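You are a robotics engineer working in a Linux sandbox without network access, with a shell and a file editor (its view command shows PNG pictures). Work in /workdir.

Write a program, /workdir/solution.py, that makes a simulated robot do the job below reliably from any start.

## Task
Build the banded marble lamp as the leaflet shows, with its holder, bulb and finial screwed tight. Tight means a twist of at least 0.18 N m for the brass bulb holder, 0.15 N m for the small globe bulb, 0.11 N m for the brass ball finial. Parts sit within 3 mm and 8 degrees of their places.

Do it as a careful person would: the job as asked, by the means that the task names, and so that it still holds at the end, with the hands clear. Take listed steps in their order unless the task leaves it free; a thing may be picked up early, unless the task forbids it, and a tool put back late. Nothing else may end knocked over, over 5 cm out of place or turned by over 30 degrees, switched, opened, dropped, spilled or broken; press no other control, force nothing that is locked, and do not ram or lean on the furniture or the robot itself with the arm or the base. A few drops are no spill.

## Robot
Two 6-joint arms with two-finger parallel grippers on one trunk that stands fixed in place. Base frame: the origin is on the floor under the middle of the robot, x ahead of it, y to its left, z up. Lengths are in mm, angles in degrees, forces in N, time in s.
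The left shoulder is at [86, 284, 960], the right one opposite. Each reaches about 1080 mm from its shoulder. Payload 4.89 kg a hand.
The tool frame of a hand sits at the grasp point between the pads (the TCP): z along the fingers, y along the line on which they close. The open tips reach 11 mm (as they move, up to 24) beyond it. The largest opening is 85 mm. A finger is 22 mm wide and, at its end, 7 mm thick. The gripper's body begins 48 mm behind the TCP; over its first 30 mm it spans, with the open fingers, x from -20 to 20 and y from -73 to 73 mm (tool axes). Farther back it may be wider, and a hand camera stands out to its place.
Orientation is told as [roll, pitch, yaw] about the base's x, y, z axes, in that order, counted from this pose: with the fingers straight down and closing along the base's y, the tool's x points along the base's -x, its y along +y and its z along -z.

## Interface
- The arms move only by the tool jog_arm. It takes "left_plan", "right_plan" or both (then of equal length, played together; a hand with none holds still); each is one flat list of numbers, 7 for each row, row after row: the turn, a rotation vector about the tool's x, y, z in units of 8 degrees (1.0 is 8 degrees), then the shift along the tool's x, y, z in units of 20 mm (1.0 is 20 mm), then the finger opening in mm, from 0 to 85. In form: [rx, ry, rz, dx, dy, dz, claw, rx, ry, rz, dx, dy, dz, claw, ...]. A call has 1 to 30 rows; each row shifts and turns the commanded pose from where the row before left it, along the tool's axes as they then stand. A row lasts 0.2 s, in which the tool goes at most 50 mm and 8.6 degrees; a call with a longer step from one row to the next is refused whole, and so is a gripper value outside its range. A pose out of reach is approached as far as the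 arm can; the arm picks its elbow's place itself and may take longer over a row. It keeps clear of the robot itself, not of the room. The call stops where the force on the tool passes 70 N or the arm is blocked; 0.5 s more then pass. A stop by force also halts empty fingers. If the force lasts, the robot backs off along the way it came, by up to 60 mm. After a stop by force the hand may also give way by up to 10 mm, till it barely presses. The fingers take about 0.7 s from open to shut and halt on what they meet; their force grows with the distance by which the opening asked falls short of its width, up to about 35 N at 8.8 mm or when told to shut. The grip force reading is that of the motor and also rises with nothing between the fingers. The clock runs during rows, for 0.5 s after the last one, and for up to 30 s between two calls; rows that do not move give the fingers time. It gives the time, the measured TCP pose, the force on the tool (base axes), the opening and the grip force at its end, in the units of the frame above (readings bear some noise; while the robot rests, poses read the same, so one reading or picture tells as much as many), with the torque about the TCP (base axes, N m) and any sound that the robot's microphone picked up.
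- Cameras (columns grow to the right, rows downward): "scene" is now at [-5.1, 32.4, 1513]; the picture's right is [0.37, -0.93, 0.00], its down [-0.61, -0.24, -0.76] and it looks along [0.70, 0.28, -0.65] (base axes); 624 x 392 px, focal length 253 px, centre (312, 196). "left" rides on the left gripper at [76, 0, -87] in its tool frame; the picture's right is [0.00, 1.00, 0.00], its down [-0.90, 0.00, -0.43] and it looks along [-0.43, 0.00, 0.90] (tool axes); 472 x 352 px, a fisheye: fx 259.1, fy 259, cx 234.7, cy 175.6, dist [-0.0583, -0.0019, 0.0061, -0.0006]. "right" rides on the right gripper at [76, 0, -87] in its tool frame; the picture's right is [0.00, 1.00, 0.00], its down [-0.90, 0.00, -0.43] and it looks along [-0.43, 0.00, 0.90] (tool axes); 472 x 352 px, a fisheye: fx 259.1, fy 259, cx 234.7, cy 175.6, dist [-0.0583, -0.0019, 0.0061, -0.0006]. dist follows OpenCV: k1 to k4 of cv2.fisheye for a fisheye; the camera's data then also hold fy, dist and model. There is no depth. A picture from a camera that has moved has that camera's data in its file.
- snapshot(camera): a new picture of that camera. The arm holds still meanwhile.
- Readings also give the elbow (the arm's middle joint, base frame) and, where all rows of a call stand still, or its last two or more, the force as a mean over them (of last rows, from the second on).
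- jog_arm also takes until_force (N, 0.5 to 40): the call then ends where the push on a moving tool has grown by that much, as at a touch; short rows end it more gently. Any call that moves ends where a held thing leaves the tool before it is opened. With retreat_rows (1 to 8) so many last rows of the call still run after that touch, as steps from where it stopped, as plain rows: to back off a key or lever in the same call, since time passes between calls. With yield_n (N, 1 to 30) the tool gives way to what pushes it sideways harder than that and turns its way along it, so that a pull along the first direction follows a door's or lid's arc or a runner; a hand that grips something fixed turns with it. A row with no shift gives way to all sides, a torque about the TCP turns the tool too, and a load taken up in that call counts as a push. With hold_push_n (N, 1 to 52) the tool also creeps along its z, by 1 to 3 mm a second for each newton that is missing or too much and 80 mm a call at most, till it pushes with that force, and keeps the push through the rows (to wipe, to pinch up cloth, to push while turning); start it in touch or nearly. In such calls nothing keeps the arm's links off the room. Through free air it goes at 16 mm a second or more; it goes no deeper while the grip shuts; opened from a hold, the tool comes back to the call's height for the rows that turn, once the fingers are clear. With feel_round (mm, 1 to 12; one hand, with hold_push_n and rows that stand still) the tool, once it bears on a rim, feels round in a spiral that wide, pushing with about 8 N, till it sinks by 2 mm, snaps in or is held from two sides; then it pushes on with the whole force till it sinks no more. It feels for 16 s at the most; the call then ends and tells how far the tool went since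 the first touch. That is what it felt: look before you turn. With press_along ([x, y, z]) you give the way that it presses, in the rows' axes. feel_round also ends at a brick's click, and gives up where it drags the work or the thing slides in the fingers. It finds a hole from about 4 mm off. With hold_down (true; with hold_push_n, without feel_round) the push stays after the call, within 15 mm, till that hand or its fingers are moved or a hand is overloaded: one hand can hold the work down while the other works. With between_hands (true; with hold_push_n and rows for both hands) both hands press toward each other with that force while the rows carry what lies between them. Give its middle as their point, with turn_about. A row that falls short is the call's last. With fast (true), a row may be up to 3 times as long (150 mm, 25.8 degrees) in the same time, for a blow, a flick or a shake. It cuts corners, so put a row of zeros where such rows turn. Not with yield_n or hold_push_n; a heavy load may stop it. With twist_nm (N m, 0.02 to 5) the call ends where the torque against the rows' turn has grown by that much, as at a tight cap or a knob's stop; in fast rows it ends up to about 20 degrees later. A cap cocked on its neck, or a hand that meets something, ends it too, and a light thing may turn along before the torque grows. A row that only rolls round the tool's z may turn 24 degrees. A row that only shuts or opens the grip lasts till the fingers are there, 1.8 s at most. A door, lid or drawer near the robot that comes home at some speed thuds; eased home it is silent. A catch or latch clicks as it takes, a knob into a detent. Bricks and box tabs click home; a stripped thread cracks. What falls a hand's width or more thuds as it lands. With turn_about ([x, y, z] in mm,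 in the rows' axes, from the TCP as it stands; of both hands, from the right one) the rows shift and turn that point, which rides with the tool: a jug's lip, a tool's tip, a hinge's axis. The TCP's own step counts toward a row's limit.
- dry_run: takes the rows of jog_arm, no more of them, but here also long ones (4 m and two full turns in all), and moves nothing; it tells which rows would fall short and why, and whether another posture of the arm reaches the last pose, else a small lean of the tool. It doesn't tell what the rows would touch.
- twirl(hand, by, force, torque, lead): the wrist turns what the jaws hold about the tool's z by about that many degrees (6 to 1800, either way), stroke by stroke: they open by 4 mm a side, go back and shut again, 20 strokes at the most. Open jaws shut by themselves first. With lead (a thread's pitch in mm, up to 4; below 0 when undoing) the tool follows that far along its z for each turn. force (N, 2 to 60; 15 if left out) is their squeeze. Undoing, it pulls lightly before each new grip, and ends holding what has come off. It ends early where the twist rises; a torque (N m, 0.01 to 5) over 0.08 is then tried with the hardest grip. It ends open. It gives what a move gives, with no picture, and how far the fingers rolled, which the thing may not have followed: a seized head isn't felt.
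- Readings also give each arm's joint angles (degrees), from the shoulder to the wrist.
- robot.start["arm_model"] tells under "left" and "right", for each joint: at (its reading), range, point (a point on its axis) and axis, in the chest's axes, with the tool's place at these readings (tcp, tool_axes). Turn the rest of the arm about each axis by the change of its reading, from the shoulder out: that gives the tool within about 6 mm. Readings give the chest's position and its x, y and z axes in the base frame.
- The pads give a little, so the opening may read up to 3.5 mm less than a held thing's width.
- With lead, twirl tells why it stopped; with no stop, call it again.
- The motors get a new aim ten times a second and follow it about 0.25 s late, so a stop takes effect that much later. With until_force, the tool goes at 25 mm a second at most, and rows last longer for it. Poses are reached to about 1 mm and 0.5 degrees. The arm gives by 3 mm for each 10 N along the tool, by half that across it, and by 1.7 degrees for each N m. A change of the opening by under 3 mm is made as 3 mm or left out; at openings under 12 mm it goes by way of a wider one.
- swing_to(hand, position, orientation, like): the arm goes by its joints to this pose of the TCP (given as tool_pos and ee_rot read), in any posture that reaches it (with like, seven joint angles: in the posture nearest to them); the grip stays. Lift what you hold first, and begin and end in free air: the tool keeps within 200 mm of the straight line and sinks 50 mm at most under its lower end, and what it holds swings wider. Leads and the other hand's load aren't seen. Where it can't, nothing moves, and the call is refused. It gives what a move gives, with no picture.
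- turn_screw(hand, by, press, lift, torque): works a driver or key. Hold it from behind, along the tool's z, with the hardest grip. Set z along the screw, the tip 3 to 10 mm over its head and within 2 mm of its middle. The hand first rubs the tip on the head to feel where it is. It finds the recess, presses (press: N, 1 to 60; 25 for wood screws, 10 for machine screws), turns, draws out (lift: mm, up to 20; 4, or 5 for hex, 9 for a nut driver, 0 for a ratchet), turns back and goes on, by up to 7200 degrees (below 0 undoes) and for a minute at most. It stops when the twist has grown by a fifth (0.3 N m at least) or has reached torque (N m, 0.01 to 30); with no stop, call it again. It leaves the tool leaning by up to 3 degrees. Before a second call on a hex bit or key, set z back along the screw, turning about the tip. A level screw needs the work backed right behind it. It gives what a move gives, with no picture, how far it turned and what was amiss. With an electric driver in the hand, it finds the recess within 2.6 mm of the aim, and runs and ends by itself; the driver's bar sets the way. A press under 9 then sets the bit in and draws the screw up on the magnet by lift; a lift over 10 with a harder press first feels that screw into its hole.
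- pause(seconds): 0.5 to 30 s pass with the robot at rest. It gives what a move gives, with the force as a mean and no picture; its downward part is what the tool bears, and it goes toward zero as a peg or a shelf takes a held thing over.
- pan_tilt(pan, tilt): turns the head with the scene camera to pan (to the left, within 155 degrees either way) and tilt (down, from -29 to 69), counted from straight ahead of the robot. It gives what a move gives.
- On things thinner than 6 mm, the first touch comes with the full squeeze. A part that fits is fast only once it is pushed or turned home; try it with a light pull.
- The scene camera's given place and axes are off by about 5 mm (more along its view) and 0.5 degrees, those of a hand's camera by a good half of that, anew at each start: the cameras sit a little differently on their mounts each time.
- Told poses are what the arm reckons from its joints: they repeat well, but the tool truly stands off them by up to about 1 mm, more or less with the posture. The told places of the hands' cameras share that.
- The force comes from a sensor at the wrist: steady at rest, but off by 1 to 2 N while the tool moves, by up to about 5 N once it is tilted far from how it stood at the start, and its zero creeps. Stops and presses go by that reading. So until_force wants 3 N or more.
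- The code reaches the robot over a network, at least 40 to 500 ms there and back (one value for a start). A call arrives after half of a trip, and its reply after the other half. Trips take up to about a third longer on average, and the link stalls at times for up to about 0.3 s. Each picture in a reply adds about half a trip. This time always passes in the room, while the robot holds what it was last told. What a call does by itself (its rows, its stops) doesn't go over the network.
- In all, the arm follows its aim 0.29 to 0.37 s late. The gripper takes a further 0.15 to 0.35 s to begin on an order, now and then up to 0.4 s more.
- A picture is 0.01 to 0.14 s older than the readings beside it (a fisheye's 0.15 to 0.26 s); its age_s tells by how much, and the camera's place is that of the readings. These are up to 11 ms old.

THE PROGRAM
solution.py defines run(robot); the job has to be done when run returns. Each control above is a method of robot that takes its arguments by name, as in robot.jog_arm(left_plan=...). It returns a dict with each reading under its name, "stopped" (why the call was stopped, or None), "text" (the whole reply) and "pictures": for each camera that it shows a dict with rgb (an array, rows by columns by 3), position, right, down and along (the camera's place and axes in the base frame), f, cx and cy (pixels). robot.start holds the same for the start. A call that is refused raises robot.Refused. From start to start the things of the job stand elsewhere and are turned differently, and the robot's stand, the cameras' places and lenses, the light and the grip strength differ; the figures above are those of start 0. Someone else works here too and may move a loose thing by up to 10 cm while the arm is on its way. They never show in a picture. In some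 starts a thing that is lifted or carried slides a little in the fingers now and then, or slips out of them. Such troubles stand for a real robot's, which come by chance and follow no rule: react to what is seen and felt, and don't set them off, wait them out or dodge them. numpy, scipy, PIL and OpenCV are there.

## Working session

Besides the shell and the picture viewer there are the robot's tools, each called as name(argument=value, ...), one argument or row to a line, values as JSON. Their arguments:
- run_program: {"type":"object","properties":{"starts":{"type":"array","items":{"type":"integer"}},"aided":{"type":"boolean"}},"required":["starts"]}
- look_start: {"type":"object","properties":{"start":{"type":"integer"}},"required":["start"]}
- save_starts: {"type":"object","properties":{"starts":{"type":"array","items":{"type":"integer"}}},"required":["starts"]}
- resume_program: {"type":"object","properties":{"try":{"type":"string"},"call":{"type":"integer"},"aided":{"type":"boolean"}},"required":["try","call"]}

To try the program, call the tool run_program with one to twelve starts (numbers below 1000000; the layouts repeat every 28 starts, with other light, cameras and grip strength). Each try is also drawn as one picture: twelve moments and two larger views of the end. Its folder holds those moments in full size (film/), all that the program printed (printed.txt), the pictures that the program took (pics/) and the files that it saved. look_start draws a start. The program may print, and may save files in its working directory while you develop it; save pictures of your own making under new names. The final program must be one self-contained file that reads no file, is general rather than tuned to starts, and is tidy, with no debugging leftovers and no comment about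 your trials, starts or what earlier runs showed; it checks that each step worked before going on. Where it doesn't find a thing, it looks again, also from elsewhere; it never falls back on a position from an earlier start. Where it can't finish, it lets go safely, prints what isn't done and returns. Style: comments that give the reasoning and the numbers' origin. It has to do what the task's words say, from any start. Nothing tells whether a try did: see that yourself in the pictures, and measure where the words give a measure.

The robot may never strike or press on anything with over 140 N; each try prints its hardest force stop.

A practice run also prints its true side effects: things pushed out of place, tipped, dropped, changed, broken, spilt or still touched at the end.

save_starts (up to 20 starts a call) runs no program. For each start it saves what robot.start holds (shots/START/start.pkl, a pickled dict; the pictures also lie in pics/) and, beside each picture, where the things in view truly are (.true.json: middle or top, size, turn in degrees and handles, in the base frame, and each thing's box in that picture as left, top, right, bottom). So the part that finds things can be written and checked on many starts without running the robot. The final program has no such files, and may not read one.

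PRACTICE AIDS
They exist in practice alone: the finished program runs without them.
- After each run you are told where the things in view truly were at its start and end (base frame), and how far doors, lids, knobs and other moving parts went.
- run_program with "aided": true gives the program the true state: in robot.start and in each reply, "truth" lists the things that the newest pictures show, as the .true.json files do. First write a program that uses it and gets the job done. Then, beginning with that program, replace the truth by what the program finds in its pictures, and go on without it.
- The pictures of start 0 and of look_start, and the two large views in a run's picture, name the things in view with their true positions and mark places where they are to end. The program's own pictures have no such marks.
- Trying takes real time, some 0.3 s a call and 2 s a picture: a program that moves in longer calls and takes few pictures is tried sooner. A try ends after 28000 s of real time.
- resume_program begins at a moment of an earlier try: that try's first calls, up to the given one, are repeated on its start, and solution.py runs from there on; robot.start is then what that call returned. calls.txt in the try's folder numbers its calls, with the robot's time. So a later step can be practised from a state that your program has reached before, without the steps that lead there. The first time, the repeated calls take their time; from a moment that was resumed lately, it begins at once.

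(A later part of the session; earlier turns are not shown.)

```bash
cd /workdir; cat src/90_job*
```

```text
# ======================================================================================
# Building the lamp
# ======================================================================================

SCREWED = ('holder', 'bulb', 'finial')
PATIENCE, MOST_MOVES = 8, 40  # setbacks and moves spent on one step before the robot gives up


def upright(thing):
    return thing.T[2, 2] > 0.9


def reaches(side, point):
    """Whether the hand gets to a point while pointing straight down."""
    return joints(side, pose(point, hand_down())) is not None


def hosts(side, step, base, others):
    """Whether this arm can fit the step's part to a foot at base."""
    planner = Planner(others, None, step, base)
    return any(planner.fitting(side, grip) for grip in grips(Thing(step.kind, base)) if grip.lean in step.leans[:2])


def foreseen(step, site, others):
    """The things as they will be at a later step, when the parts before it have left the bench for the lamp."""
    before = STEPS[:STEPS.index(step)]
    staying = [thing for thing in others if thing.kind != 'foot' and all(thing.kind != done.kind for done in before)]
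    return staying + [site] + [Thing(done.kind, goal) for done in before
                               for goal in done.goals(site.T)[:2 if done.kind == 'saddle' else 1]]


def gap_to(site, thing):
    if np.linalg.norm(thing.middle - site.middle) > thing.shape.radius + 170:
        return np.inf
    return site.shape.distance(place(inverse(site.T) @ thing.T, thing.shape.skin)).min()


def in_the_way(site, others, gap=16.0):
    return [thing for thing in others if thing.kind not in FIXED + ('harp',) and gap_to(site, thing) < gap]


def sites(bench, foot, others):
    """Poses for the foot, those first that leave room around it and take the fewest extra moves."""
    fixed = [thing for thing in others if thing.kind in FIXED]
    room = room_map(bench, fixed)
    fetchers = {thing: {side for side in SIDES if reaches(side, thing.middle + HOVER * UP)} or set(SIDES) for thing in others}
    options = []
    for T in [foot.T] + [pose((x, y, TABLE)) for x in range(670, 860, 12) for y in range(-300, 350, 12)]:
        site, space = Thing('foot', T), room[cell_on_grid(T[:3, 3])]
        if space < 64 or any(gap_to(site, thing) < 8 for thing in fixed):
            continue
        # The hand is highest with the harp, and for the parts up to the bulb never above 280 mm.
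        high, low = ({side for side in SIDES if reaches(side, T[:3, 3] + height * UP)} for height in (380, 280))
        fitters = {step.kind: high if step.kind in ('harp', 'shade', 'finial') else low for step in STEPS}
        handed_over = [thing.kind for thing in others if thing.kind in fitters and not fetchers[thing] & fitters[thing.kind]]
        if high and 'harp' not in handed_over:  # it stands nowhere but in its stand
            # What lies on its side has to be picked up and stood upright in any case.
            moves = sum(0.1 if thing.kind in SCREWED else 1 for thing in in_the_way(site, others))
            moves += len(handed_over) + (T is not foot.T) - 0.5 * (len(high) + len(low))
            options.append((moves - min(space, 130) / 25, site, fitters))
    for _, site, fitters in sorted(options, key=lambda option: option[0]):
        staying = but(others, *in_the_way(site, others)) + [site]
        planner = Planner(foreseen(HARP, site, but(staying, *of_kind(staying, 'harp'))), None, HARP, site.T)
        if (all(planner.direct(harp) for harp in of_kind(others, 'harp'))
                and all(hosts(side, step, site.T, staying) for step in STEPS for side in fitters[step.kind])):
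            yield site


class Fitter(Workshop):
    def __init__(self, robot):
        super().__init__(robot)
        self.site = None  # the foot, as it is to stand or stands

    def base(self):
        """The frame of the part last fitted, at the height of the foot's underside."""
        return self.lamp[-1].T @ pose(-([0] + [step.seat for step in STEPS])[len(self.lamp) - 1] * UP)

    def partner(self, step):
        """What this step's part goes onto, and the frame from which its heights count."""
        if step in STEPS:
            return self.lamp, self.base()
        stand = self.loose('stand')
        if not stand:
            raise Trouble('the stand is not to be seen')
        return stand, stand[0].T @ pose(STOWING[step.kind][1] * X)

    def planner(self, part, step=None, without=(), away=()):
        others, away = but(self.things, part, *without), list(away)
        if self.site is not None:
            away.append((self.site.middle, 190))  # the shade's radius and the hand's
        if step in STEPS[len(self.lamp):]:
            return Planner(others, self.bench, step, self.site.T, away, self.shunned, foreseen(step, self.site, others))
        return Planner(others, self.bench, step, step and self.partner(step)[1], away, self.shunned)

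    # ---- single moves, each of which checks that it worked

    def pick(self, arm, part, grip):
        arm.opening = grip.opening
        self.go(arm, hover_over(part.T @ grip.G))
        view = arm.look()
        self.confirm([part], [view])
        for thing in self.vanished(view, [part]):
            raise Trouble(f'the {thing.kind} has been moved', thing)
        T = part.T @ grip.G
        self.shunned.append(T)  # till the part is up
        if arm.feel(between(T, hover_over(T), 20)[0]) > 3 or arm.feel(T) > 1.5:
            raise Trouble(f'the fingers met something at the {part.kind}', part)
        off = (inverse(T) @ arm.tool)[:3, 3] * [1, 0, 1]  # closing centres the part between the pads
        arm.fingers(0)
        if arm.empty or not grip.width - 4.5 < arm.width < grip.width + 3.5:
            raise Trouble(f'the fingers shut to {arm.width} mm on the {part.kind}', part)
        arm.held, arm.in_hand, arm.source = part, inverse(grip.G @ pose(off)), part.T
        # The foot weighs 9 N and no other part over 3 N: a harder pull would lift what the part is caught on.
        if arm.feel(shifted(arm.tool, 22 * UP), force=25 if part.kind == 'foot' else 9) > 3:
            arm.feel(T)
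            self.release(arm)
            raise Trouble(f'the {part.kind} is caught', part)
        self.shunned.pop()
        arm.follow([shifted(arm.tool, (HOVER - 22) * UP)], step=15)

    def release(self, arm):
        arm.held = None
        arm.fingers(opening_for(arm.width))

    def put(self, arm, T):
        """Set the held part down on the bench."""
        part = arm.held
        self.go(arm, hover_over(T @ inverse(arm.in_hand)))
        self.see_held(arm, arm.look())
        tool = T @ inverse(arm.in_hand)
        arm.follow([shifted(tool, (HOVER - 10) * UP)], step=15, rest=0)
        if not 0.5 < arm.feel(shifted(tool, -7 * UP), step=4) < 13:
            self.shunned.append(tool)
            raise Trouble(f'the {part.kind} did not meet the bench where it should')
        self.release(arm)
        part.T, part.level = T, True
        arm.follow([hover_over(arm.tool)], step=15, rest=2)
        self.confirm([part], [arm.look()])

    def push(self, arm, part, first, last):
        """Slide a part along the bench with the shut fingers, and see where it has gone."""
        arm.opening = 0
        self.go(arm, backed(first))
        self.confirm([part], [arm.look()])
        self.shunned.append(first)
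        if arm.feel(first) < 3:
            arm.feel(last, force=8)
        arm.feel(backed(shifted(arm.tool, 4 * unit((first - last)[:3, 3]))), force=12)
        part.doubted = True
        self.survey()

    def mate(self, arm, step, goal):
        """Lower the held part onto its partner till it is home; returns the pose of its seat."""
        part, on_base = arm.held, inverse(self.partner(step)[1]) @ goal

        def tool_at(height):
            T = shifted(self.partner(step)[1] @ on_base, (height - step.seat) * UP)
            tool = T @ inverse(arm.in_hand)
            # Twirling turns about the tool's z, so that has to be plumb.
            return turned(tool, align(tool[:3, 2], -UP), T[:3, 3]) if step.thread else tool

        def height():
            return part.T[2, 3] - TABLE

        def sink():
            arm.feel(shifted(arm.tool, (step.rests - 7 - height()) * UP))
            if step.home < height() < step.home + 6:  # it may only have slid in the fingers
                self.see_held(arm, arm.look())
            return height() < step.home

        for _ in range(3):
            self.go(arm, step.stand_off(tool_at(step.seat), step.halts[0]))
            for halt in step.halts:
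                if halt < step.halts[0] and arm.feel(tool_at(halt), step=15) > 3:
                    raise Trouble(f'the {part.kind} met something on its way down')
                # Part and partner in one picture: what is left of the camera's errors shifts both alike.
                view = arm.look()
                self.see_held(arm, view)
                self.confirm(self.partner(step)[0], [view])
                arm.follow([tool_at(halt)], step=15)
            if step.thread and angle(arm.in_hand[:3, 2], -UP) > 4:
                raise Trouble(f'the {part.kind} sits askew in the fingers')
            for over in (8, 4):  # each short move ends nearer its aim than a long one does
                arm.follow([tool_at(step.meets + over)], step=15)
            stuck_at = np.inf
            while not sink():
                if height() > stuck_at - 2:
                    break
                stuck_at = height()
                arm.feel_round()
            else:
                if height() < step.rests - 5:
                    raise Trouble(f'the {part.kind} met nothing', *self.partner(step)[0][:1])
                return self.partner(step)[1] @ on_base
            arm.feel(shifted(arm.tool, (step.halts[0] - height()) * UP), force=12)
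        raise Trouble(f'the {part.kind} does not go on')

    def screw(self, arm, step):
        """Twirl the part till it is tight. The turns that this takes show whether it ran down its thread."""
        part, thread, arm.held = arm.held, step.thread, None
        turns, rolled, torque = 360 * (step.rests - step.seat) / thread.pitch, 0, thread.asked
        for _ in range(8):
            more, stopped = arm.twirl(np.clip(turns + 540 - rolled, 90, 1800), torque, thread.pitch)
            rolled += more
            if stopped and 'torque asked for' in stopped:
                if rolled > 0.6 * turns:
                    return
                break
            if stopped:  # the fingers slip before the twist is reached: a smaller margin has to do
                torque = max(0.85 * torque, 1.3 * thread.needed)
            elif rolled > turns + 700:
                break
        self.unscrew(arm, step, part, rolled)
        raise Trouble(f'the {part.kind} does not run on its thread', part)

    def unscrew(self, arm, step, part, turns):
        """Undo a part; twirl ends holding it once it has come off."""
        rolled = 0
        while rolled < turns + 720 and arm.width > PINCH[part.kind][1] + 3:
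            rolled += max(arm.twirl(-900, 1.5 * step.thread.asked, step.thread.pitch)[0], 300)
        arm.fingers(0)
        arm.held = part

    def attach(self, arm, step, goal):
        part = arm.held
        seat = self.mate(arm, step, goal)
        if step.thread:
            self.screw(arm, step)
            seat = self.base() @ pose(step.seat * UP)
        else:
            self.release(arm)
        part.T, part.level = seat, True
        if step in STEPS:
            self.lamp.append(part)
        arm.follow([backed(arm.tool)], step=15, rest=2)
        view = arm.look()
        self.confirm(self.lamp if step in STEPS else self.partner(step)[0] + [part], [view])
        self.check_seated(part, view)

    def check_seated(self, part, view):
        pass

    # ---- setting up

    def set_up_foot(self):
        """Make the next move toward standing the foot where both arms can work on it."""
        if not self.loose('foot'):
            raise Trouble('the foot is not to be seen')
        foot = self.loose('foot')[0]
        others = but(self.things, foot)
        for site in itertools.islice(sites(self.bench, foot, others), 20):
            self.site = site
            for thing in others:
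                thing.ready = False
            if self.prepare() or any(self.shift_aside(thing) for thing in in_the_way(site, others)):
                return
            if not in_the_way(site, others, 8) and (site.T is foot.T or self.move_foot(foot, site, others)):
                self.lamp, self.site = [foot], foot
                return
        raise Trouble('there is no place to build the lamp')

    def move_foot(self, foot, site, others):
        """Carry the foot by its rod, under which its weight hangs plumb."""
        ways = []
        for cost, side, grip in self.planner(foot).picks(foot, range(-2, 5)):
            for yaw in SQUARE if can_grip(side, foot, grip, others) else ():
                there = Thing('foot', site.T @ pose(R=turn(UP, yaw)))
                if can_grip(side, there, grip, others):
                    ways.append((cost + strain(joints(side, there.T @ grip.G)) + abs(grip.lean - 1) / 4
                                 + angle(there.T[:3, 0], foot.T[:3, 0]) / 180, side, grip, there.T))
        if ways:
            _, side, grip, T = min(ways, key=lambda way: way[0])
            self.pick(self.arms[side], foot, grip)
            self.put(self.arms[side], T)
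        return bool(ways)

    # ---- fitting the parts

    def begin(self, step, part, regrips):
        """Carry out the first move of a plan with so many regrips, if there is such a plan."""
        plan = lifts_off(part, but(self.things, part)) and self.planner(part, step).plan(part, regrips)
        if plan:
            side, grip, T = plan[0]
            self.pick(self.arms[side], part, grip)
            if regrips:
                self.put(self.arms[side], T)
            else:
                self.attach(self.arms[side], step, T)
        return bool(plan)

    def prepare(self):
        """Regrip early what will need it: a leaning or far-reaching arm needs room that the lamp will take."""
        for step in STEPS[len(self.lamp):]:
            for part in self.loose(step.kind):
                stow = part.kind in STOWING and not upright(part)
                part.ready = part.ready or not stow and bool(self.planner(part, step).direct(part))
                if not part.ready:
                    self.inspect(part)
                    if any(self.begin(STOWING[part.kind][0], part, regrips - 1) if stow else self.begin(step, part, regrips)
                           for regrips in (1, 2)):
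                        return True
        return False

    def advance(self, step):
        """Make the next move toward fitting this step's part."""
        parts = self.loose(step.kind)
        if not parts:
            raise Trouble(f'no {step.kind} is to be seen')
        for part in parts:
            self.inspect(part)
        if step.kind in STOWING and not upright(parts[0]):
            step = STOWING[step.kind][0]
        if not any(self.begin(step, part, regrips) for regrips in range(3) for part in parts):
            self.make_room(step, max(parts, key=lambda part: load_gap(part, but(self.things, part))))

    def make_room(self, step, part):
        """Move a loose neighbour that keeps the hand from a part, or else get the part itself into the open."""
        def is_key(other):
            planner = self.planner(part, step, [other])
            return lifts_off(part, planner.others) and (planner.plan(part, 0) or planner.plan(part, 1))

        near = [other for other in but(self.loose(), part) if other.kind not in FIXED + ('harp',)
                and np.linalg.norm(other.middle - part.middle) < 130 + other.shape.radius]
        near.sort(key=lambda other: -overlap(part, other))
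        for thing in itertools.chain(filter(is_key, near), [part], (other for other in near if overlap(part, other) > -30)):
            if self.shift_aside(thing, [(part.middle, 170)]):
                return
        for side, first, last in self.planner(part).pushes(part):
            return self.push(self.arms[side], part, first, last)
        raise Trouble(f'no grip on the {step.kind} is free', part)

    def shift_aside(self, thing, away=()):
        """Put a thing elsewhere, upright if that can be had in one move."""
        if not lifts_off(thing, but(self.things, thing)):
            return False
        self.inspect(thing)
        if thing.kind == 'bulb' and not upright(thing) and self.begin(STOWING['bulb'][0], thing, 0):
            return True
        planner = self.planner(thing, away=away)
        for side, grip, there in planner.placings(thing.kind, planner.usable_picks(thing), ways_up(thing), planner.spots(thing)):
            self.pick(self.arms[side], thing, grip)
            self.put(self.arms[side], there.T)
            return True
        return False

    # ---- when something goes wrong

    def rise(self, arm):
        """Straight up, the way it came down, till the hand and its load are clear of everything."""
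        others = but(self.things, arm.held)
        for lift in range(0, 200, 15):
            T = shifted(arm.tool, lift * UP)
            if joints(arm.side, shifted(T, 15 * UP), SLACK) is None:
                break
            load = 30 if arm.held is None else load_gap(Thing(arm.held.kind, T @ arm.in_hand), others)
            if bench_gap(T, arm.width) > 45 and min(load, hand_gap(T, arm.width, others)) > 8:
                break
        if lift:
            arm.feel(T, force=25)

    def set_down(self, arm):
        """Leave what the hand holds where it can be picked up again."""
        part, grip = arm.held, Grip(inverse(arm.in_hand), 0, arm.width)
        planner, picks = self.planner(part), [(0, arm.side, grip)]
        for _, _, there in planner.placings(part.kind, picks, ways_up(Thing(part.kind, arm.source)), planner.spots(part)):
            return self.put(arm, there.T)
        if part.kind in STOWING and not any(stand.doubted for stand in self.loose('stand')):
            step = STOWING[part.kind][0]
            fitting = self.planner(part, step).fitting(arm.side, grip)
            if fitting:
                return self.attach(arm, step, fitting[1])
        for _, _, there in planner.placings(part.kind, picks, [part.T[2, :3]], planner.spots(part)):
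            return self.put(arm, there.T)
        raise Trouble(f'there is no place for the {part.kind}')

    def clear_hands(self):
        for arm in self.arms.values():
            if arm.held is not None and arm.empty:
                self.things.remove(arm.held)
                self.lost_at, arm.held = arm.held.middle, None
            if arm.held is None and arm.opening == 0:
                self.release(arm)
            self.rise(arm)
            if arm.held is not None:
                self.set_down(arm)

    def next_move(self):
        if not self.lamp:
            self.set_up_foot()
        elif not self.prepare():
            self.advance(STEPS[len(self.lamp) - 1])

    def build(self):
        moves, setbacks, unsure = collections.Counter(), collections.Counter(), True
        while len(self.lamp) <= len(STEPS) and moves[len(self.lamp)] < MOST_MOVES and setbacks[len(self.lamp)] < PATIENCE:
            moves[len(self.lamp)] += 1
            try:
                if unsure:
                    self.clear_hands()
                    self.survey()
                    unsure = False
                else:
                    self.next_move()
            except Trouble as trouble:
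                print(f'{trouble}; looking again')
                setbacks[len(self.lamp)] += 1
                unsure = True
        self.finish()

    def finish(self):
        try:
            self.clear_hands()
            for arm in self.arms.values():
                self.park(arm)
        except Trouble as trouble:
            print(trouble)
        undone = [step.kind for step in STEPS[max(len(self.lamp) - 1, 0):]]
        print('not fitted: ' + ', '.join(undone) if undone else 'the lamp is built, and holder, bulb and finial are tight')


def run(robot):
    Fitter(robot).build()
```

```bash
cd /workdir; cat dev/build.sh dev/harness.py dev/ck.py dev/ed.py; ls dev; cat dev/sum.py
```

```text
#!/bin/bash
# build.sh final | build.sh [resume ckpt|-] [extra.py]
cd /workdir
if [ "$1" = final ]; then cat src/*.py > solution.py; exit; fi
cat src/*.py dev/harness.py > solution.py
[ -n "$1" ] && [ "$1" != - ] && echo "RESUME='/workdir/runs/$1'" >> solution.py
[ -n "$2" ] && cat dev/$2 >> solution.py
python3 -m py_compile solution.py && echo built


# ---------------- dev harness (not in the final file) ----------------
import pickle, time, os, traceback, json
np.set_printoptions(precision=1, suppress=True, linewidth=200)
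KIND={'marble lamp foot':'foot','short marble block':'short block','brass band':'band','thin marble block':'thin block','tall marble block':'tall block','harp saddle':'saddle','brass lamp harp':'harp','small lampshade':'shade','brass bulb holder':'holder','small globe bulb':'bulb','brass ball finial':'finial','oak parts stand':'stand','oak peg board':'peg board'}
class Dev:
    n=0;job=None;log=None;truth=[];looks=[];t=0
def note(*a):
    Dev.log.write(f'[{Dev.n} {Dev.t:.0f}s] '+' '.join(str(x) for x in a)+'\n');Dev.log.flush()
class Spy:
    def __init__(s,r): s.r=r;s.start=r.start;s.Refused=r.Refused
    def __getattr__(s,name):
        def f(**k):
            try: o=getattr(s.r,name)(**k)
            except s.r.Refused as e: note('REFUSED',name,e);raise
            Dev.n+=1
            if o.get('truth'): Dev.truth=o['truth']
            if name!='snapshot':
                Dev.t=o['time_s'];h='left' if 'left_plan' in k or k.get('hand')=='left' else 'right'
                opt={a:(np.round(b,2).tolist() if a!='hand' else b) for a,b in k.items() if 'plan' not in a}
                note('   ',name[:5],h[0],len(k.get(h+'_plan',[]))//7,opt or '',o[h+'_tool_pos'],o[h+'_ee_rot'],'F',o[h+'_contact_force'],'T',o[h+'_torque'],'w',o[h+'_grip_width'],(o['stopped'] or '')[:400 if name=='twirl' else 75],
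                  {a:v for a,v in o.items() if not a.startswith(('left_','right_','chest','head','time','text','truth','pictures','stopped','left joints','right joints'))} or '')
            return o
        return f
def state(j):
    ix={id(t):i for i,t in enumerate(j.things)}
    return dict(n=Dev.n,things=[dict(kind=t.kind,T=t.T,level=t.level,inspected=t.inspected,doubted=t.doubted) for t in j.things],extra=dict(shunned=j.shunned,lost_at=getattr(j,'lost_at',None)),source={h:a.source for h,a in j.arms.items()},lamp=[ix[id(t)] for t in j.lamp],bench=None if j.bench is None else np.packbits(j.bench),
      arms={h:(a.mount.error,a.opening,ix.get(id(a.held)),a.in_hand) for h,a in j.arms.items()})
def restore(j,S):
    Dev.n=S['n'];j.things=[]
    for d in S['things']:
        t=Thing(d['kind'],d['T'],d['level']);t.inspected=d['inspected'];t.doubted=d.get('doubted',False);j.things.append(t)
    j.lamp=[j.things[i] for i in S['lamp']];j.bench=None if S['bench'] is None else np.unpackbits(S['bench']).reshape(GRID_SIZE)
    j.__dict__.update(S.get('extra',{}))
    for h,(e,o,i,H) in S['arms'].items():
        j.arms[h].source=S.get('source',{}).get(h)
        a=j.arms[h];a.mount.correct(e-a.mount.error);a.opening=o;a.held=None if i is None else j.things[i];a.in_hand=H
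def err(t):
    c=[a for a in Dev.truth if KIND.get(a['name'])==t.kind]
    if not c: return ''
    a=min(c,key=lambda a:np.linalg.norm(t.middle-a['centre']))
    return f"err {t.middle-a['centre']} tilt {angle(t.T[:3,2],UP):.0f}/{a['tilt']} yaw {(bearing(t.T[:3,0])-a['yaw']+45)%90-45:.1f}"
def wrap(cls,name,before=None,after=None):
    f=getattr(cls,name)
    def g(s,*a,**k):
        x=before(s,*a,**k) if before else None
        try: r=f(s,*a,**k)
        except Trouble as e:
            if name in('confirm','see_held'): after(s,x,None,*a,**k)
            raise
        if after: after(s,x,r,*a,**k)
        return r
    setattr(cls,name,g)
def install():
    def looked(s,x,v):
        pickle.dump(dict(state(Dev.job),side=s.side,tool=v.tool,opening=v.opening,jpg=cv2.imencode('.png',v.rgb)[1],cam=dict(f=v.focal[0],fy=v.focal[1],cx=v.centre[0],cy=v.centre[1],dist=v.dist),truth=Dev.truth,bench=None),Dev.looks);Dev.looks.flush();note('    look')
    wrap(Arm,'look',None,looked)
    def ck(s,*a,**k):
        pickle.dump(state(s),open(f'ck{Dev.n}.pkl','wb'));note('CKPT',len(s.lamp),getattr(a[0],'kind','') if a else '',f'cpu {time.process_time():.0f}')
    wrap(Fitter,'next_move',ck);wrap(Fitter,'clear_hands',ck)
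    wrap(Fitter,'pick',lambda s,a,p,g:note('PICK',p.kind,a.side,'lean',g.lean,'w',g.width,p.middle))
    wrap(Fitter,'put',lambda s,a,T:note('PUT',T[:3,3],T[2,:3]))
    wrap(Fitter,'mate',lambda s,a,st,*r:note('MATE',st.kind),lambda s,x,r,a,st,*b:note('  reached',round(a.held.T[2,3]-TABLE,1),'of',st.rests))
    wrap(Fitter,'check_seated',lambda s,p,v:note('  SEATED',p.kind,round(merit(p,[v],s.things) or 0,2),round(support([p],[v],s.things) or 0,2),err(p)))
    wrap(Arm,'feel_round',lambda s:note('FEELROUND',s.held.kind,round(s.held.T[2,3]-TABLE,1)))
    wrap(Workshop,'confirm',lambda s,g,v:g[0].T,lambda s,x,r,g,v:note('  confirm',g[0].kind,len(g),'moved',g[0].T[:3,3]-x[:3,3],turn_vector(g[0].T[:3,:3]@x[:3,:3].T),'sup',round(support(g,v,s.things) or 0,2),err(g[0]),err(g[-1]) if len(g)>1 else ''))
    wrap(Workshop,'see_held',lambda s,a,v:(a.held.T,support([a.held],[v],s.things)),lambda s,x,r,a,v:note('  held moved',a.held.middle-place(x[0],a.held.shape.middle),turn_vector(a.held.T[:3,:3]@x[0][:3,:3].T),'sup',round(x[1] or 0,2),round(r or 0,2),err(a.held)))
    wrap(Workshop,'survey',None,lambda s,x,r:note('SURVEY missing',missing(s.things),[(t.kind,round(t.score,2)) for t in s.things],{h:a.mount.error for h,a in s.arms.items()}))
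    old=Trouble.__init__
    Trouble.__init__=lambda s,m,*d:(old(s,m,*d),note('TROUBLE',m))[0]
def run(robot):
    Dev.log=open('log.txt','w');Dev.looks=open('looks.pkl','wb');install()
    Dev.job=j=Fitter(Spy(robot))
    if RESUME: restore(j,pickle.load(open(RESUME,'rb')))
    try: MAIN(j)
    except BaseException: print(traceback.format_exc()[-200:]);note(traceback.format_exc())
    print('lamp',len(j.lamp),f'{Dev.t:.0f}s cpu {time.process_time():.0f}')
RESUME=None
def MAIN(j): j.build()
"""load(run,n) -> Fitter with state, no robot"""
from dv import *
class FakeRobot:
    Refused=Exception
    def __init__(s):
        s.start={}
        for h in SIDES:
            s.start.update({h+'_tool_pos':PARK[h][:3,3],h+'_ee_rot':[0,0,0],h+'_grip_width':85,h+'_joint angles':np.insert(joints(h,PARK[h]),2,0)})
def load(run,n):
    S=pickle.load(open(f'/workdir/runs/{run}/ck{n}.pkl','rb'));j=Fitter(FakeRobot());j.things=[]
    for d in S['things']:
        t=Thing(d['kind'],d['T'],d['level']);t.inspected=d['inspected'];j.things.append(t)
    j.lamp=[j.things[i] for i in S['lamp']];j.bench=np.unpackbits(S['bench']).reshape(GRID_SIZE)
    for h,(e,o,i,H) in S['arms'].items():
        a=j.arms[h];a.mount.correct(e-a.mount.error);a.opening=o;a.held=None if i is None else j.things[i];a.in_hand=H
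    return j
def sub(f,a,b,n=1):
    f=[x for x in __import__('glob').glob('/workdir/src/*') if f in x][0]
    s=open(f).read();assert s.count(a)>=1,(f,a);assert n==0 or s.count(a)==n,(f,a,s.count(a));open(f,'w').write(s.replace(a,b))
def cut(f,a,b,new):
    """replace from the start of a up to the start of b (None: end of file)"""
    f=[x for x in __import__('glob').glob('/workdir/src/*') if f in x][0]
    s=open(f).read();assert s.count(a)==1,(f,a,s.count(a));i=s.index(a);k=len(s) if b is None else s.index(b,i+1);open(f,'w').write(s[:i]+new+s[k:])
build.sh
ck.py
dv.py
e1.py
e2.py
e3.py
e4.py
e5.py
ed.py
geo0.pkl
geo1.py
geo2.py
harness.py
kin.py
lg.sh
lk.py
m0.pkl
map.py
map2.py
sim.py
simall.sh
sum.py
t1.py
t10.py
t11.py
t12.py
t13.py
t14.py
t15.py
t16.py
t17.py
t18.py
t19.py
t2.py
t20.py
t21.py
t22.py
t23.py
t24.py
t25.py
t26.py
t27.py
t28.py
t29.py
t3.py
t30.py
t31.py
t32.py
t33.py
t34.py
t4.py
t5.py
t6.py
t6b.py
t7.py
t8.py
t9.py
vlib.py
why.py
x_h.py
x_stack.py
x_t.py
xlib.py
"""sum.py NNN : one-screen summary of a batch"""
import sys,glob,re
for d in sorted(glob.glob(f'/workdir/runs/{sys.argv[1]}_start*'),key=lambda d:int(d.split('start')[-1])):
    L=open(d+'/log.txt').read().split('\n');s=int(d.split('start')[-1])
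    ck=[l for l in L if 'CKPT' in l]
    tw=[];cur=0
    for l in L:
        m=re.search(r"fingers rolled': (-?[\d.]+)",l)
        if 'MATE' in l and cur: tw.append(cur);cur=0
        if m: cur+=int(float(m.group(1)))
    if cur: tw.append(cur)
    print(f'== {s} (L{s%28})',ck[-1] if ck else '','twirls',tw,'FR',[l.split('FEELROUND ')[1] for l in L if 'FEELROUND' in l])
    for l in L:
        if 'TROUBLE' in l or 'REFUSED' in l or 'Error' in l or ('SURVEY' in l and 'missing []' not in l) or 'heard' in l and 'twirl' not in l: print('   ',(l.split('] [(')[0] if 'SURVEY' in l else l.split(']')[0]+'] heard '+l.split("'heard'")[1][:40] if 'heard' in l else l)[:130])
```

```bash
cd /workdir; cat dev/sim.py dev/simall.sh dev/lk.py dev/lg.sh dev/t34.py
```

```text
"""Offline kinematic sim of the planning logic with perfect perception. sim.py [-v] [-d dropchance] seeds..."""
from dv import *
import traceback
np.set_printoptions(precision=0)
BENCH=np.unpackbits(pickle.load(open(sorted(glob.glob('/workdir/runs/020_start28/ck*'))[-1],'rb'))['bench']).reshape(GRID_SIZE)
def first_ck(run):
    ns=sorted(int(f.split('ck')[-1][:-4]) for f in glob.glob(f'/workdir/runs/{run}/ck*'))
    return next(S for S in (pickle.load(open(f'/workdir/runs/{run}/ck{n}.pkl','rb')) for n in ns) if S['things'])
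def real_worlds():
    W={}
    for f in sorted(glob.glob('/workdir/runs/0[2-9]*_start*/ck0.pkl')):
        run=f.split('/')[-2];W.setdefault(int(run.split('start')[1])%28,[]).append(run)
    return W
REAL=real_worlds()
def make_world(s,rng):
    for run in REAL.get(s%28,[]):
        S=first_ck(run)
        if len(S['things'])==len(KIT): return [Thing(d['kind'],d['T'],d['level']) for d in S['things']],np.unpackbits(S['bench']).reshape(GRID_SIZE)
    TH=true_things(s,('foot','short block','tall block','thin block','band','shade','peg board','stand','harp'))
    st,hp=of_kind(TH,'stand')[0],of_kind(TH,'harp')[0]
    if (hp.middle-st.middle)@st.T[:3,0]<0: st.T=st.T@pose(R=turn(UP,180))
    hp.T=st.T@pose((SOCKET_X,0,STAND_SEAT))
    for t in truth(s):
        if t['kind'] in('holder','bulb','finial','saddle'):
            best=None
            for k in range(200):
                az=rng.uniform(0,360)
                if t['kind']=='saddle':
                    R=turn(heading(az),t['tilt'])@turn(UP,t['yaw']);c=Thing('saddle',pose(np.array(t['centre'])-R@SHAPES['saddle'].middle,R),t['tilt']<2)
                else: c=lying_thing(t['kind'],t['centre'],az,t['tilt'])
                low=place(c.T,c.shape.corners)[:,2].min()-TABLE
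                o=max(max(overlap(c,x) for x in TH),-low)
                if best is None or o<best[0]:best=o,c
                if o<0.5:break
            TH.append(best[1])
    return TH,BENCH
class Fake:
    Refused=type('Refused',(Exception,),{})
    def __init__(s):
        s.T={h:PARK[h] for h in SIDES};s.w={h:85. for h in SIDES};s.t=0;s.grip=0;s.start=s.read()
    def read(s,stopped=None,**k):
        r=dict(stopped=stopped,**k)
        for h in SIDES:
            y,p,ro=Rotation.from_matrix(s.T[h][:3,:3]@np.diag([-1,1,-1])).as_euler('ZYX',degrees=True)
            q=joints(h,s.T[h]);s.__dict__.setdefault('q',{})
            if q is not None:s.q[h]=q
            r.update({h+'_tool_pos':s.T[h][:3,3],h+'_ee_rot':[ro,p,y],h+'_grip_width':s.w[h],h+'_joint angles':np.insert(s.q[h],2,0)})
        return r
    def jog_arm(s,left_plan=None,right_plan=None,until_force=None,**k):
        h='left' if left_plan else 'right';rows=np.reshape(left_plan or right_plan,(-1,7));arm=s.job.arms[h];s.t+=.2*len(rows)+1
        for r in rows:
            T=s.T[h]@pose(r[3:6]*20,turn(r[:3]*8,1))
            s.w[h]=s.grip if r[6]==0 else r[6]
            if arm.held is not None and until_force and T[2,3]<s.T[h][2,3]-.01:
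                under=s.floor-(T@arm.in_hand)[2,3]
                if under>0: s.T[h]=shifted(T,under*UP);return s.read('as much as was asked')
            s.T[h]=T
            if joints(h,T) is None: s.job.say('   UNREACHABLE',h,T[:3,3]);s.job.bad+=1
            if arm.held is not None and not until_force and s.job.rng.random()<s.job.chance: s.job.drop(arm);s.w[h]=s.grip=0;return s.read('the held thing left the tool')
        return s.read()
    def twirl(s,hand,by,**k):
        s.w[hand]+=8;s.t+=60;return s.read('torque asked for',**{'fingers rolled':5000})
Arm.look=lambda s:None
class Sim(Fitter):
    def __init__(j,seed,verbose,chance=0):
        j.r=Fake();super().__init__(j.r);j.r.job=j;j.rng=np.random.default_rng(seed);j.world,j.bench=make_world(seed,j.rng)
        j.verbose,j.chance,j.picks,j.bad,j.log,j.troubles=verbose,chance,0,0,[],[];j.things=list(j.world)
    def say(j,*a):
        j.log.append(' '.join(map(str,a)))
        if j.verbose:print(f'{time.process_time():.1f}',*a)
    def survey(j):
        views=j.overview();j.say('survey',len(views))
        if len(views)<9:j.bad+=1
        if len(j.lamp)==1:j.lamp=[]
        j.things=list(j.world)
        for t in j.things:t.doubted=False
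        j.lost_at=None
    def confirm(j,*a):pass
    def check_seated(j,*a):pass
    def vanished(j,*a):return []
    def see_held(j,*a):return 1
    def inspect(j,t):
        if not(t.inspected or t.level and t.kind!='holder'):
            if len(j.views_from(viewpoints(t.middle,175,j.things,2)))<2:j.say('   FEW VIEWS',t.kind);j.bad+=1
        t.inspected=True
    def drop(j,arm):
        t=arm.held;rests=[UP]*3+[-UP]*(t.kind not in('finial','shade','foot','band','thin block'))+[X,Y]*('block' in t.kind)
        if t.kind=='saddle':rests=[UP,UP,-UP,tipped(119,Y)]
        elif t.kind in ON_ITS_SIDE:rests=[tipped(ON_ITS_SIDE[t.kind],a) for a in (X,Y)]*2+([] if t.kind=='bulb' else rests[2:4])
        if t.kind=='harp':rests=[tipped(85,Y)]
        if t.kind=='foot':rests=[UP]
        p=(j.r.T[arm.side]@arm.in_hand)[:3,3]*[1,1,0];rest=Rest(t.kind,rests[j.rng.integers(len(rests))],360).T
        for k in range(500):
            c=Thing(t.kind,shifted(turned(rest,turn(UP,j.rng.uniform(0,360)),np.zeros(3)),p+np.r_[j.rng.normal(0,15+k/4,2),0]))
            if max(overlap(c,x) for x in j.world if x is not t)<0 and j.bench[tuple(np.clip(cell_of(c.middle),0,np.subtract(GRID_SIZE,1)))]:break
        j.world[j.world.index(t)]=c;j.say('DROP',t.kind,c.middle[:2],(c.T[2,:3]).round().astype(int))
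    def pick(j,arm,part,grip):
        if j.chance and j.rng.random()<.06 and part.kind!='harp' and part.T[2,3]<TABLE+30 and not(part.kind=='bulb' and upright(part)):
            for k in range(200):
                rest=Rest(part.kind,UP if upright(part) else tipped(ON_ITS_SIDE.get(part.kind,0)),360).T
                c=Thing(part.kind,shifted(turned(rest,turn(UP,j.rng.uniform(0,360)),np.zeros(3)),part.middle*[1,1,0]+heading(j.rng.uniform(0,360))*j.rng.uniform(30,100)))
                if max(overlap(c,x) for x in j.world if x is not part)<-3 and room_map(j.bench,[])[tuple(np.clip(cell_of(c.middle),0,np.subtract(GRID_SIZE,1)))]>c.shape.radius*.8:
                    j.world[j.world.index(part)]=c;j.say('DROP moved',c.kind,c.middle);raise Trouble('slipped/moved')
        j.picks+=1;j.r.grip=grip.width;j.say('pick',part.kind,arm.side,grip.lean,part.middle);super().pick(arm,part,grip)
    def push(j,arm,part,first,last):
        j.r.grip=0;j.say('PUSH',part.kind,arm.side,part.middle,(last-first)[:3,3],first[:3,2]*100);j.pushed=True
        v=(last-first)[:3,3];c=Thing(part.kind,shifted(part.T,v-6*unit(v)));j.world[j.world.index(part)]=c;super().push(arm,part,first,last)
    def put(j,arm,T):
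        j.r.floor=T[2,3];j.say('  put',T[:3,3],T[2,:3]*100);super().put(arm,T)
    def mate(j,arm,step,goal):
        j.r.floor=TABLE+step.rests;j.say('  mate',step.kind,step.seat);return super().mate(arm,step,goal)
    def finish(j):
        try:
            j.clear_hands()
            for arm in j.arms.values():j.park(arm)
        except Trouble as e:j.say('FINISH',e);j.bad+=1
import builtins,dv
def spy_print(*a,**k):
    if 'looking again' in str(a[0]):SIM.troubles.append(str(a[0]).replace('; looking again',''));SIM.say('TROUBLE',*a)
dv.__dict__["print"]=spy_print
def play(seed,verbose=False,chance=0):
    j=Sim(seed,verbose,chance);t0=time.process_time()
    global SIM;SIM=j
    try:j.build()
    except Exception:print(seed,'CRASH',traceback.format_exc()[-250:].replace('\n','|'))
    tr=collections.Counter(t for t in j.troubles if 'slipped' not in t)
    print(seed,'OK  ' if len(j.lamp)>len(STEPS) else f'FAIL at {len(j.lamp)}','picks',j.picks,f'sim {j.r.t:.0f}s cpu {time.process_time()-t0:.0f}s','bad',j.bad,dict(tr) or '',[l[5:] for l in j.log if l.startswith(('DROP','PUSH'))] or '',flush=True)
    return j
if __name__=='__main__':
    a=sys.argv[1:];v='-v' in a;a=[x for x in a if x!='-v'];c=0
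    if '-d' in a:i=a.index('-d');c=float(a[i+1]);del a[i:i+2]
    for s in a: play(int(s),v,c)
#!/bin/bash
# simall.sh from to [opts]
cd /workdir/dev; export OMP_NUM_THREADS=1 OPENBLAS_NUM_THREADS=1; a=$1; b=$2; shift 2
timeout 570 python3 sim.py "$@" $(seq $a 2 $b) > /tmp/a.txt 2>&1 & timeout 570 python3 sim.py "$@" $(seq $((a+1)) 2 $b) > /tmp/b.txt 2>&1; wait
sort -n /tmp/a.txt /tmp/b.txt > /tmp/all.txt
grep -v "OK .*bad 0  " /tmp/all.txt | grep -v "OK .*bad 0 $" | cut -c1-260 | head -40
awk '/OK/{n++;p+=$4;c+=$8;if($8+0>m)m=$8+0} END{print n" of "NR" ok, picks "p/n", cpu "c/n" max "m}' /tmp/all.txt
"""lk.py run n1 n2 ... [-k zoom] [-b kind:radius] [-raw]: overlays of logged looks"""
from dv import *
def looks_of(run):
    f=open(glob.glob(f'/workdir/runs/{run}*/looks.pkl')[0] if '_' not in run else f'/workdir/runs/{run}/looks.pkl','rb');o=[]
    while True:
        try:o.append(pickle.load(f))
        except EOFError:return o
def view_of(L):
    m=Mount();m.correct(L['arms'][L['side']][0])
    return View(dict(L['cam'],rgb=cv2.imdecode(L['jpg'],1)),L['side'],L['tool'],L['opening'],m)
def things_of(L): return [Thing(d['kind'],d['T'],d['level']) for d in L['things']]
if __name__=='__main__':
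    a=sys.argv[1:];k=1;box=None;raw='-raw' in a;a=[x for x in a if x!='-raw'];cols=None
    if '-k' in a:i=a.index('-k');k=float(a[i+1]);del a[i:i+2]
    if '-c' in a:i=a.index('-c');cols=int(a[i+1]);del a[i:i+2]
    if '-b' in a:i=a.index('-b');box=a[i+1].split(':');del a[i:i+2]
    ims=[]
    for x in a:
        if '_' in x: LL={L['n']:L for L in looks_of(x)};r=x;continue
        L=LL[int(x)];v=view_of(L);TH=things_of(L);b=None
        if box:
            c=place(v.tool,[0,0,15]) if box[0]=='tcp' else min([t.middle for t in TH if t.kind.startswith(box[0])],key=lambda p:np.linalg.norm(p-v.tool[:3,3]))
            b=(c,float(box[1]))
        ims.append(label(overlay(v,[] if raw else TH,k,b),f'{r[-7:]} {x}'))
    grid(ims,cols or max(1,min(len(ims),int(1900/ims[0].shape[1]))))
#!/bin/bash
# lg.sh run from to : log lines between call numbers
awk -v a=${2:-0} -v b=${3:-99999} '{n=substr($1,2)+0} n>=a && n<=b' /workdir/runs/$1/log.txt | sed 's/array(//g; s/np.float64//g; s/, /,/g; s/stopped in row/STOP/; s/the force on the tool changed by as much.*asked/touch/; s/the force on the tool changed by .*/touch/' | cut -c1-${4:-230}
"""see_held on logged looks: error vs truth"""
from lk import *
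import re
def cases(runs):
    for run in runs:
        LL={L['n']:L for L in looks_of(run)};prev=None
        for l in open(f'/workdir/runs/{run}/log.txt'):
            if 'held moved' in l:
                n=int(re.match(r'\[(\d+)',l).group(1))
                if n in LL: yield run,n,LL[n]
class A:pass
def run_case(L):
    v=view_of(L);TH=things_of(L);w=Workshop.__new__(Workshop);w.things=TH;a=A();e,o,i,H=L['arms'][L['side']]
    a.held=TH[i];a.in_hand=H;a.width=L['opening'];a.held.T=v.tool@H;before=a.held.middle
    s=w.see_held(a,v);c=[t for t in L['truth'] if KIND.get(t['name'])==a.held.kind]
    if not c:return None
    t=min(c,key=lambda t:np.linalg.norm(a.held.middle-t['centre']))
    return a.held.kind,s,before-t['centre'],a.held.middle-t['centre'],angle(a.held.T[:3,2],UP),t['tilt'],v,TH,a
if __name__=='__main__':
    np.set_printoptions(precision=1);D=collections.defaultdict(list);t0=time.time()
    for run,n,L in cases([p.split('/')[-1] for a in sys.argv[1:] for p in sorted(glob.glob(f'/workdir/runs/{a}*'))]):
        if run=='020_start37' and n>143 or run=='020_start30' and n in(250,274):continue
        r=run_case(L)
        if r:
            k,s,e0,e,ti,tt=r[:6];D[k].append([np.linalg.norm(e[:2]),e[2],s or 0,ti-tt])
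            if np.abs(e).max()>2.5 or np.abs(e0).max()>5 or (s or 0)<.4:print(run[-2:],n,k,round(s or 0,2),e0,'->',e,f'tilt {ti:.0f}/{tt}')
    for k,a in D.items():a=np.array(a);print(f'{k:12} n {len(a)} lateral {np.median(a[:,0]):.1f} max {a[:,0].max():.1f} z {np.median(a[:,1]):.1f} sd {a[:,1].std():.1f} sup {np.median(a[:,2]):.2f} min {a[:,2].min():.2f} tilt sd {a[:,3].std():.1f}')
    print(time.time()-t0)
```

```bash
cd /workdir/dev; cat dv.py | head -80; python3 sum.py 020 | cut -c1-200 | head -90
```

```text
"""dev helpers: load src modules, load logs"""
import glob,pickle,json,time,sys
exec(''.join(open(f).read() for f in sorted(glob.glob('/workdir/src/*.py'))))
from vlib import grid,label,face,plane
np.set_printoptions(precision=2,suppress=True,linewidth=200)
KIND={'marble lamp foot':'foot','short marble block':'short block','brass band':'band','thin marble block':'thin block','tall marble block':'tall block','harp saddle':'saddle','brass lamp harp':'harp','small lampshade':'shade','brass bulb holder':'holder','small globe bulb':'bulb','brass ball finial':'finial','oak parts stand':'stand','oak peg board':'peg board'}
def truth(s):
    T={}
    for c in ('scene','left','right'):
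        for t in json.load(open(f'/workdir/shots/{s%28}/pics/000_{c}.true.json'))['things']: T[(t['name'],tuple(t['centre']))]=t
    return [dict(t,kind=KIND[t['name']]) for t in T.values() if t['name'] in KIND]
def mounts(): return {'left':Mount(),'right':Mount()}
def survey_views(s,M,run='007'):
    return [View(p,h,pose(*T),w,M[h]) for h,T,w,p in pickle.load(open(f'/workdir/runs/{run}_start{s}/log.pkl','rb'))]
def overlay(v,things,k=3,box=None,hand=False,others=None):
    im=cv2.resize(v.rgb,None,fx=k,fy=k,interpolation=cv2.INTER_CUBIC)
    for t in things:
        P,_=v.contour(t,things if others is None else others)
        for u in v.project(P): cv2.circle(im,tuple(((u+.5)*k-.5).round().astype(int).tolist()),1 if k>3 else 0,(255,0,0),-1)
    if hand:
        for s in v.hand:
            c=s.corners; P=np.vstack([line(a,b,4,True) for a,b in itertools.combinations(c,2)])
            cv2.polylines(im,[cv2.convexHull((v.project(place(v.tool,P))*k).astype(np.int32))],True,(0,255,255))
    if box is not None:
        u=v.project(np.array(box[0],float))*k;r=int(box[1]*k)
        im=cv2.getRectSubPix(im,(2*r,2*r),(float(round(u[0]))+.5,float(round(u[1]))+.5))
    return im
def lying_thing(kind,c,az,tilt,level=True):
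    R=turn(UP,az)@turn(Y,tilt);return Thing(kind,pose(np.array(c)-R@SHAPES[kind].middle,R),level)
def true_things(s,kinds=('foot','short block','tall block','thin block','band','shade','peg board','stand')):
    out=[]
    for t in truth(s):
        if t['kind'] in kinds:
            R=turn(UP,t['yaw']);out.append(Thing(t['kind'],pose([*t['centre'][:2],t['foot_top_z'][0]],R)))
    return out
def close_views(M):
    return [(n,t,View(p,h,pose(*T),85,M[h])) for n,h,t,p,T in pickle.load(open('/workdir/runs/005_start0/log.pkl','rb'))[6:]]
def gauge(v,o,u,w,x0,x1,z0,z1,k,step=10):
    a=x0+(np.arange(int((x1-x0)*k))+.5)/k;b=z1-(np.arange(int((z1-z0)*k))+.5)/k
    m=v.project(o+a[None,:,None]*u+b[:,None,None]*w).astype(np.float32)
    im=cv2.remap(v.rgb,m[...,0],m[...,1],cv2.INTER_CUBIC);g=im.copy()
    for x in range(-200,200,step): cv2.line(g,(int((x-x0)*k),0),(int((x-x0)*k),2000),(255,0,255) if x%50==0 else (0,0,255))
    for z in range(-200,200,step): cv2.line(g,(0,int((z1-z)*k)),(2000,int((z1-z)*k)),(255,0,255) if z%50==0 else (0,0,255));cv2.putText(im,str(z),(0,int((z1-z)*k)),0,.4,(255,255,255))
    return cv2.addWeighted(im,.8,g,.2,0)
def world(s):
    E,TT=pickle.load(open(f'/tmp/w{s}.pkl','rb'));M=mounts()
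    for h in M: M[h].correct(E[h])
    return M,survey_views(s,M),[Thing(*a) for a in TT]
== 28 (L0) [385 1343s] CKPT 14  cpu 48 twirls [1420, 1077, 2159] FR ['short block 52.3', 'thin block 148.1', 'tall block 148.4', 'holder 160.8', 'bulb 185.9', 'harp 168.3']
    [318 1016s] TROUBLE the shade is not seen where it was
== 29 (L1) [308 766s] CKPT 5  cpu 55 twirls [] FR ['short block 106.2', 'band 149.7', 'thin block 149.5', 'band 150.0']
    [141 354s] TROUBLE no grip on the thin block is free
    [168 417s] TROUBLE no grip on the thin block is free
    [196 486s] TROUBLE no grip on the thin block is free
    [224 557s] TROUBLE no grip on the thin block is free
    [252 626s] TROUBLE no grip on the thin block is free
    [280 696s] TROUBLE no grip on the thin block is free
== 30 (L2) [544 1615s] CKPT 11  cpu 85 twirls [1433, 1176] FR ['band 148.5', 'band 148.9', 'tall block 173.7', 'tall block 150.5', 'tall block 141.8', 'tall block 115.6', 'tall block 175.1', 'tall blo
    [159 389s] heard : 'thud'}
    [159 389s] TROUBLE the thin block has slipped out
    [285 781s] heard : 'thud'}
    [285 781s] TROUBLE the saddle has slipped out
    [374 1185s] TROUBLE no grip on the finial is free
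    [404 1256s] TROUBLE no grip on the finial is free
    [432 1327s] TROUBLE no grip on the finial is free
    [460 1399s] TROUBLE no grip on the finial is free
    [488 1471s] TROUBLE no grip on the finial is free
    [516 1543s] TROUBLE no grip on the finial is free
== 31 (L3) [538 1547s] CKPT 11  cpu 63 twirls [1422, 1069] FR ['thin block 148.8', 'tall block 148.4', 'holder 161.2', 'harp 26.9', 'harp 29.3', 'harp 29.6']
    [310 984s] TROUBLE the harp has slipped out
    [352 1096s] TROUBLE the right arm finds no free way
    [399 1221s] TROUBLE the right arm finds no free way
    [444 1326s] TROUBLE the right arm finds no free way
    [491 1436s] TROUBLE the right arm finds no free way
    [538 1547s] TROUBLE the right arm finds no free way
== 32 (L4) [428 1137s] CKPT 8  cpu 101 twirls [] FR ['bulb 28.6', 'short block 148.6', 'band 76.5', 'band 82.2', 'band 149.9']
    [202 527s] TROUBLE the fingers met something at the tall block
    [259 669s] TROUBLE the saddle has slipped out
    [288 740s] SURVEY missing ['saddle'
    [288 740s] TROUBLE no saddle is to be seen
    [316 820s] SURVEY missing ['saddle'
    [316 820s] TROUBLE no saddle is to be seen
    [344 900s] SURVEY missing ['saddle'
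    [344 900s] TROUBLE no saddle is to be seen
    [372 979s] SURVEY missing ['saddle'
    [372 979s] TROUBLE no saddle is to be seen
    [400 1058s] SURVEY missing ['saddle'
    [400 1058s] TROUBLE no saddle is to be seen
    [428 1137s] SURVEY missing ['saddle'
== 33 (L5) [527 1462s] CKPT 11  cpu 62 twirls [1421, 1068] FR ['short block 46.5', 'saddle 146.3', 'harp 27.0', 'harp 29.9']
    [292 910s] TROUBLE the right arm finds no free way
    [339 1014s] TROUBLE the right arm finds no free way
    [385 1117s] TROUBLE the right arm finds no free way
    [433 1238s] TROUBLE the right arm finds no free way
    [481 1360s] TROUBLE the right arm finds no free way
    [527 1462s] TROUBLE the right arm finds no free way
== 34 (L6) [379 1021s] CKPT 7  cpu 64 twirls [] FR ['short block 148.6', 'band 149.4', 'band 149.5', 'band 150.3']
    [210 589s] TROUBLE the tall block has slipped out
    [239 656s] SURVEY missing ['tall block'
    [239 656s] TROUBLE no tall block is to be seen
    [267 729s] SURVEY missing ['tall block'
    [267 729s] TROUBLE no tall block is to be seen
    [295 802s] SURVEY missing ['tall block'
    [295 802s] TROUBLE no tall block is to be seen
    [323 875s] SURVEY missing ['tall block'
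    [323 875s] TROUBLE no tall block is to be seen
    [351 948s] SURVEY missing ['tall block'
    [351 948s] TROUBLE no tall block is to be seen
    [379 1021s] SURVEY missing ['tall block'
== 35 (L7) [627 1806s] CKPT 11  cpu 77 twirls [1421, 1068] FR ['short block 148.6', 'holder 160.8', 'bulb 185.1', 'harp 26.2', 'harp 29.5']
    [33 108s] TROUBLE the holder is not seen where it was
    [359 1134s] TROUBLE the right arm finds no free way
    [405 1248s] TROUBLE the right arm finds no free way
    [450 1359s] TROUBLE the right arm finds no free way
    [497 1490s] TROUBLE the right arm finds no free way
    [544 1605s] TROUBLE the right arm finds no free way
    [589 1718s] TROUBLE the right arm finds no free way
== 36 (L8) [563 1527s] CKPT 11  cpu 71 twirls [1426, 1068] FR ['short block 147.8', 'band 148.8', 'thin block 148.9', 'saddle 146.9', 'harp 26.6', 'harp 29.6']
    [295 917s] TROUBLE the right arm finds no free way
    [341 1019s] TROUBLE the right arm finds no free way
    [386 1121s] TROUBLE the right arm finds no free way
    [433 1241s] TROUBLE the right arm finds no free way
    [478 1342s] TROUBLE the right arm finds no free way
    [523 1443s] TROUBLE the right arm finds no free way
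== 37 (L9) [218 536s] CKPT 1  cpu 32 twirls [] FR ['short block 171.3', 'short block 36.5', 'short block 162.6', 'short block 39.3', 'short block 162.7', 'short block 39.5']
    [75 189s] TROUBLE the foot did not meet the bench where it should
    [76 192s] TROUBLE the foot has slipped out
    [163 426s] TROUBLE the short block does not go on
    [168 442s] TROUBLE the short block did not meet the bench where it should
    [173 450s] TROUBLE the short block did not meet the bench where it should
    [178 458s] TROUBLE the short block did not meet the bench where it should
    [183 467s] TROUBLE the short block did not meet the bench where it should
    [188 476s] TROUBLE the short block did not meet the bench where it should
    [193 486s] TROUBLE the short block did not meet the bench where it should
    [198 497s] TROUBLE the short block did not meet the bench where it should
    [203 508s] TROUBLE the short block did not meet the bench where it should
    [208 516s] TROUBLE the short block did not meet the bench where it should
    [213 524s] TROUBLE the short block did not meet the bench where it should
```

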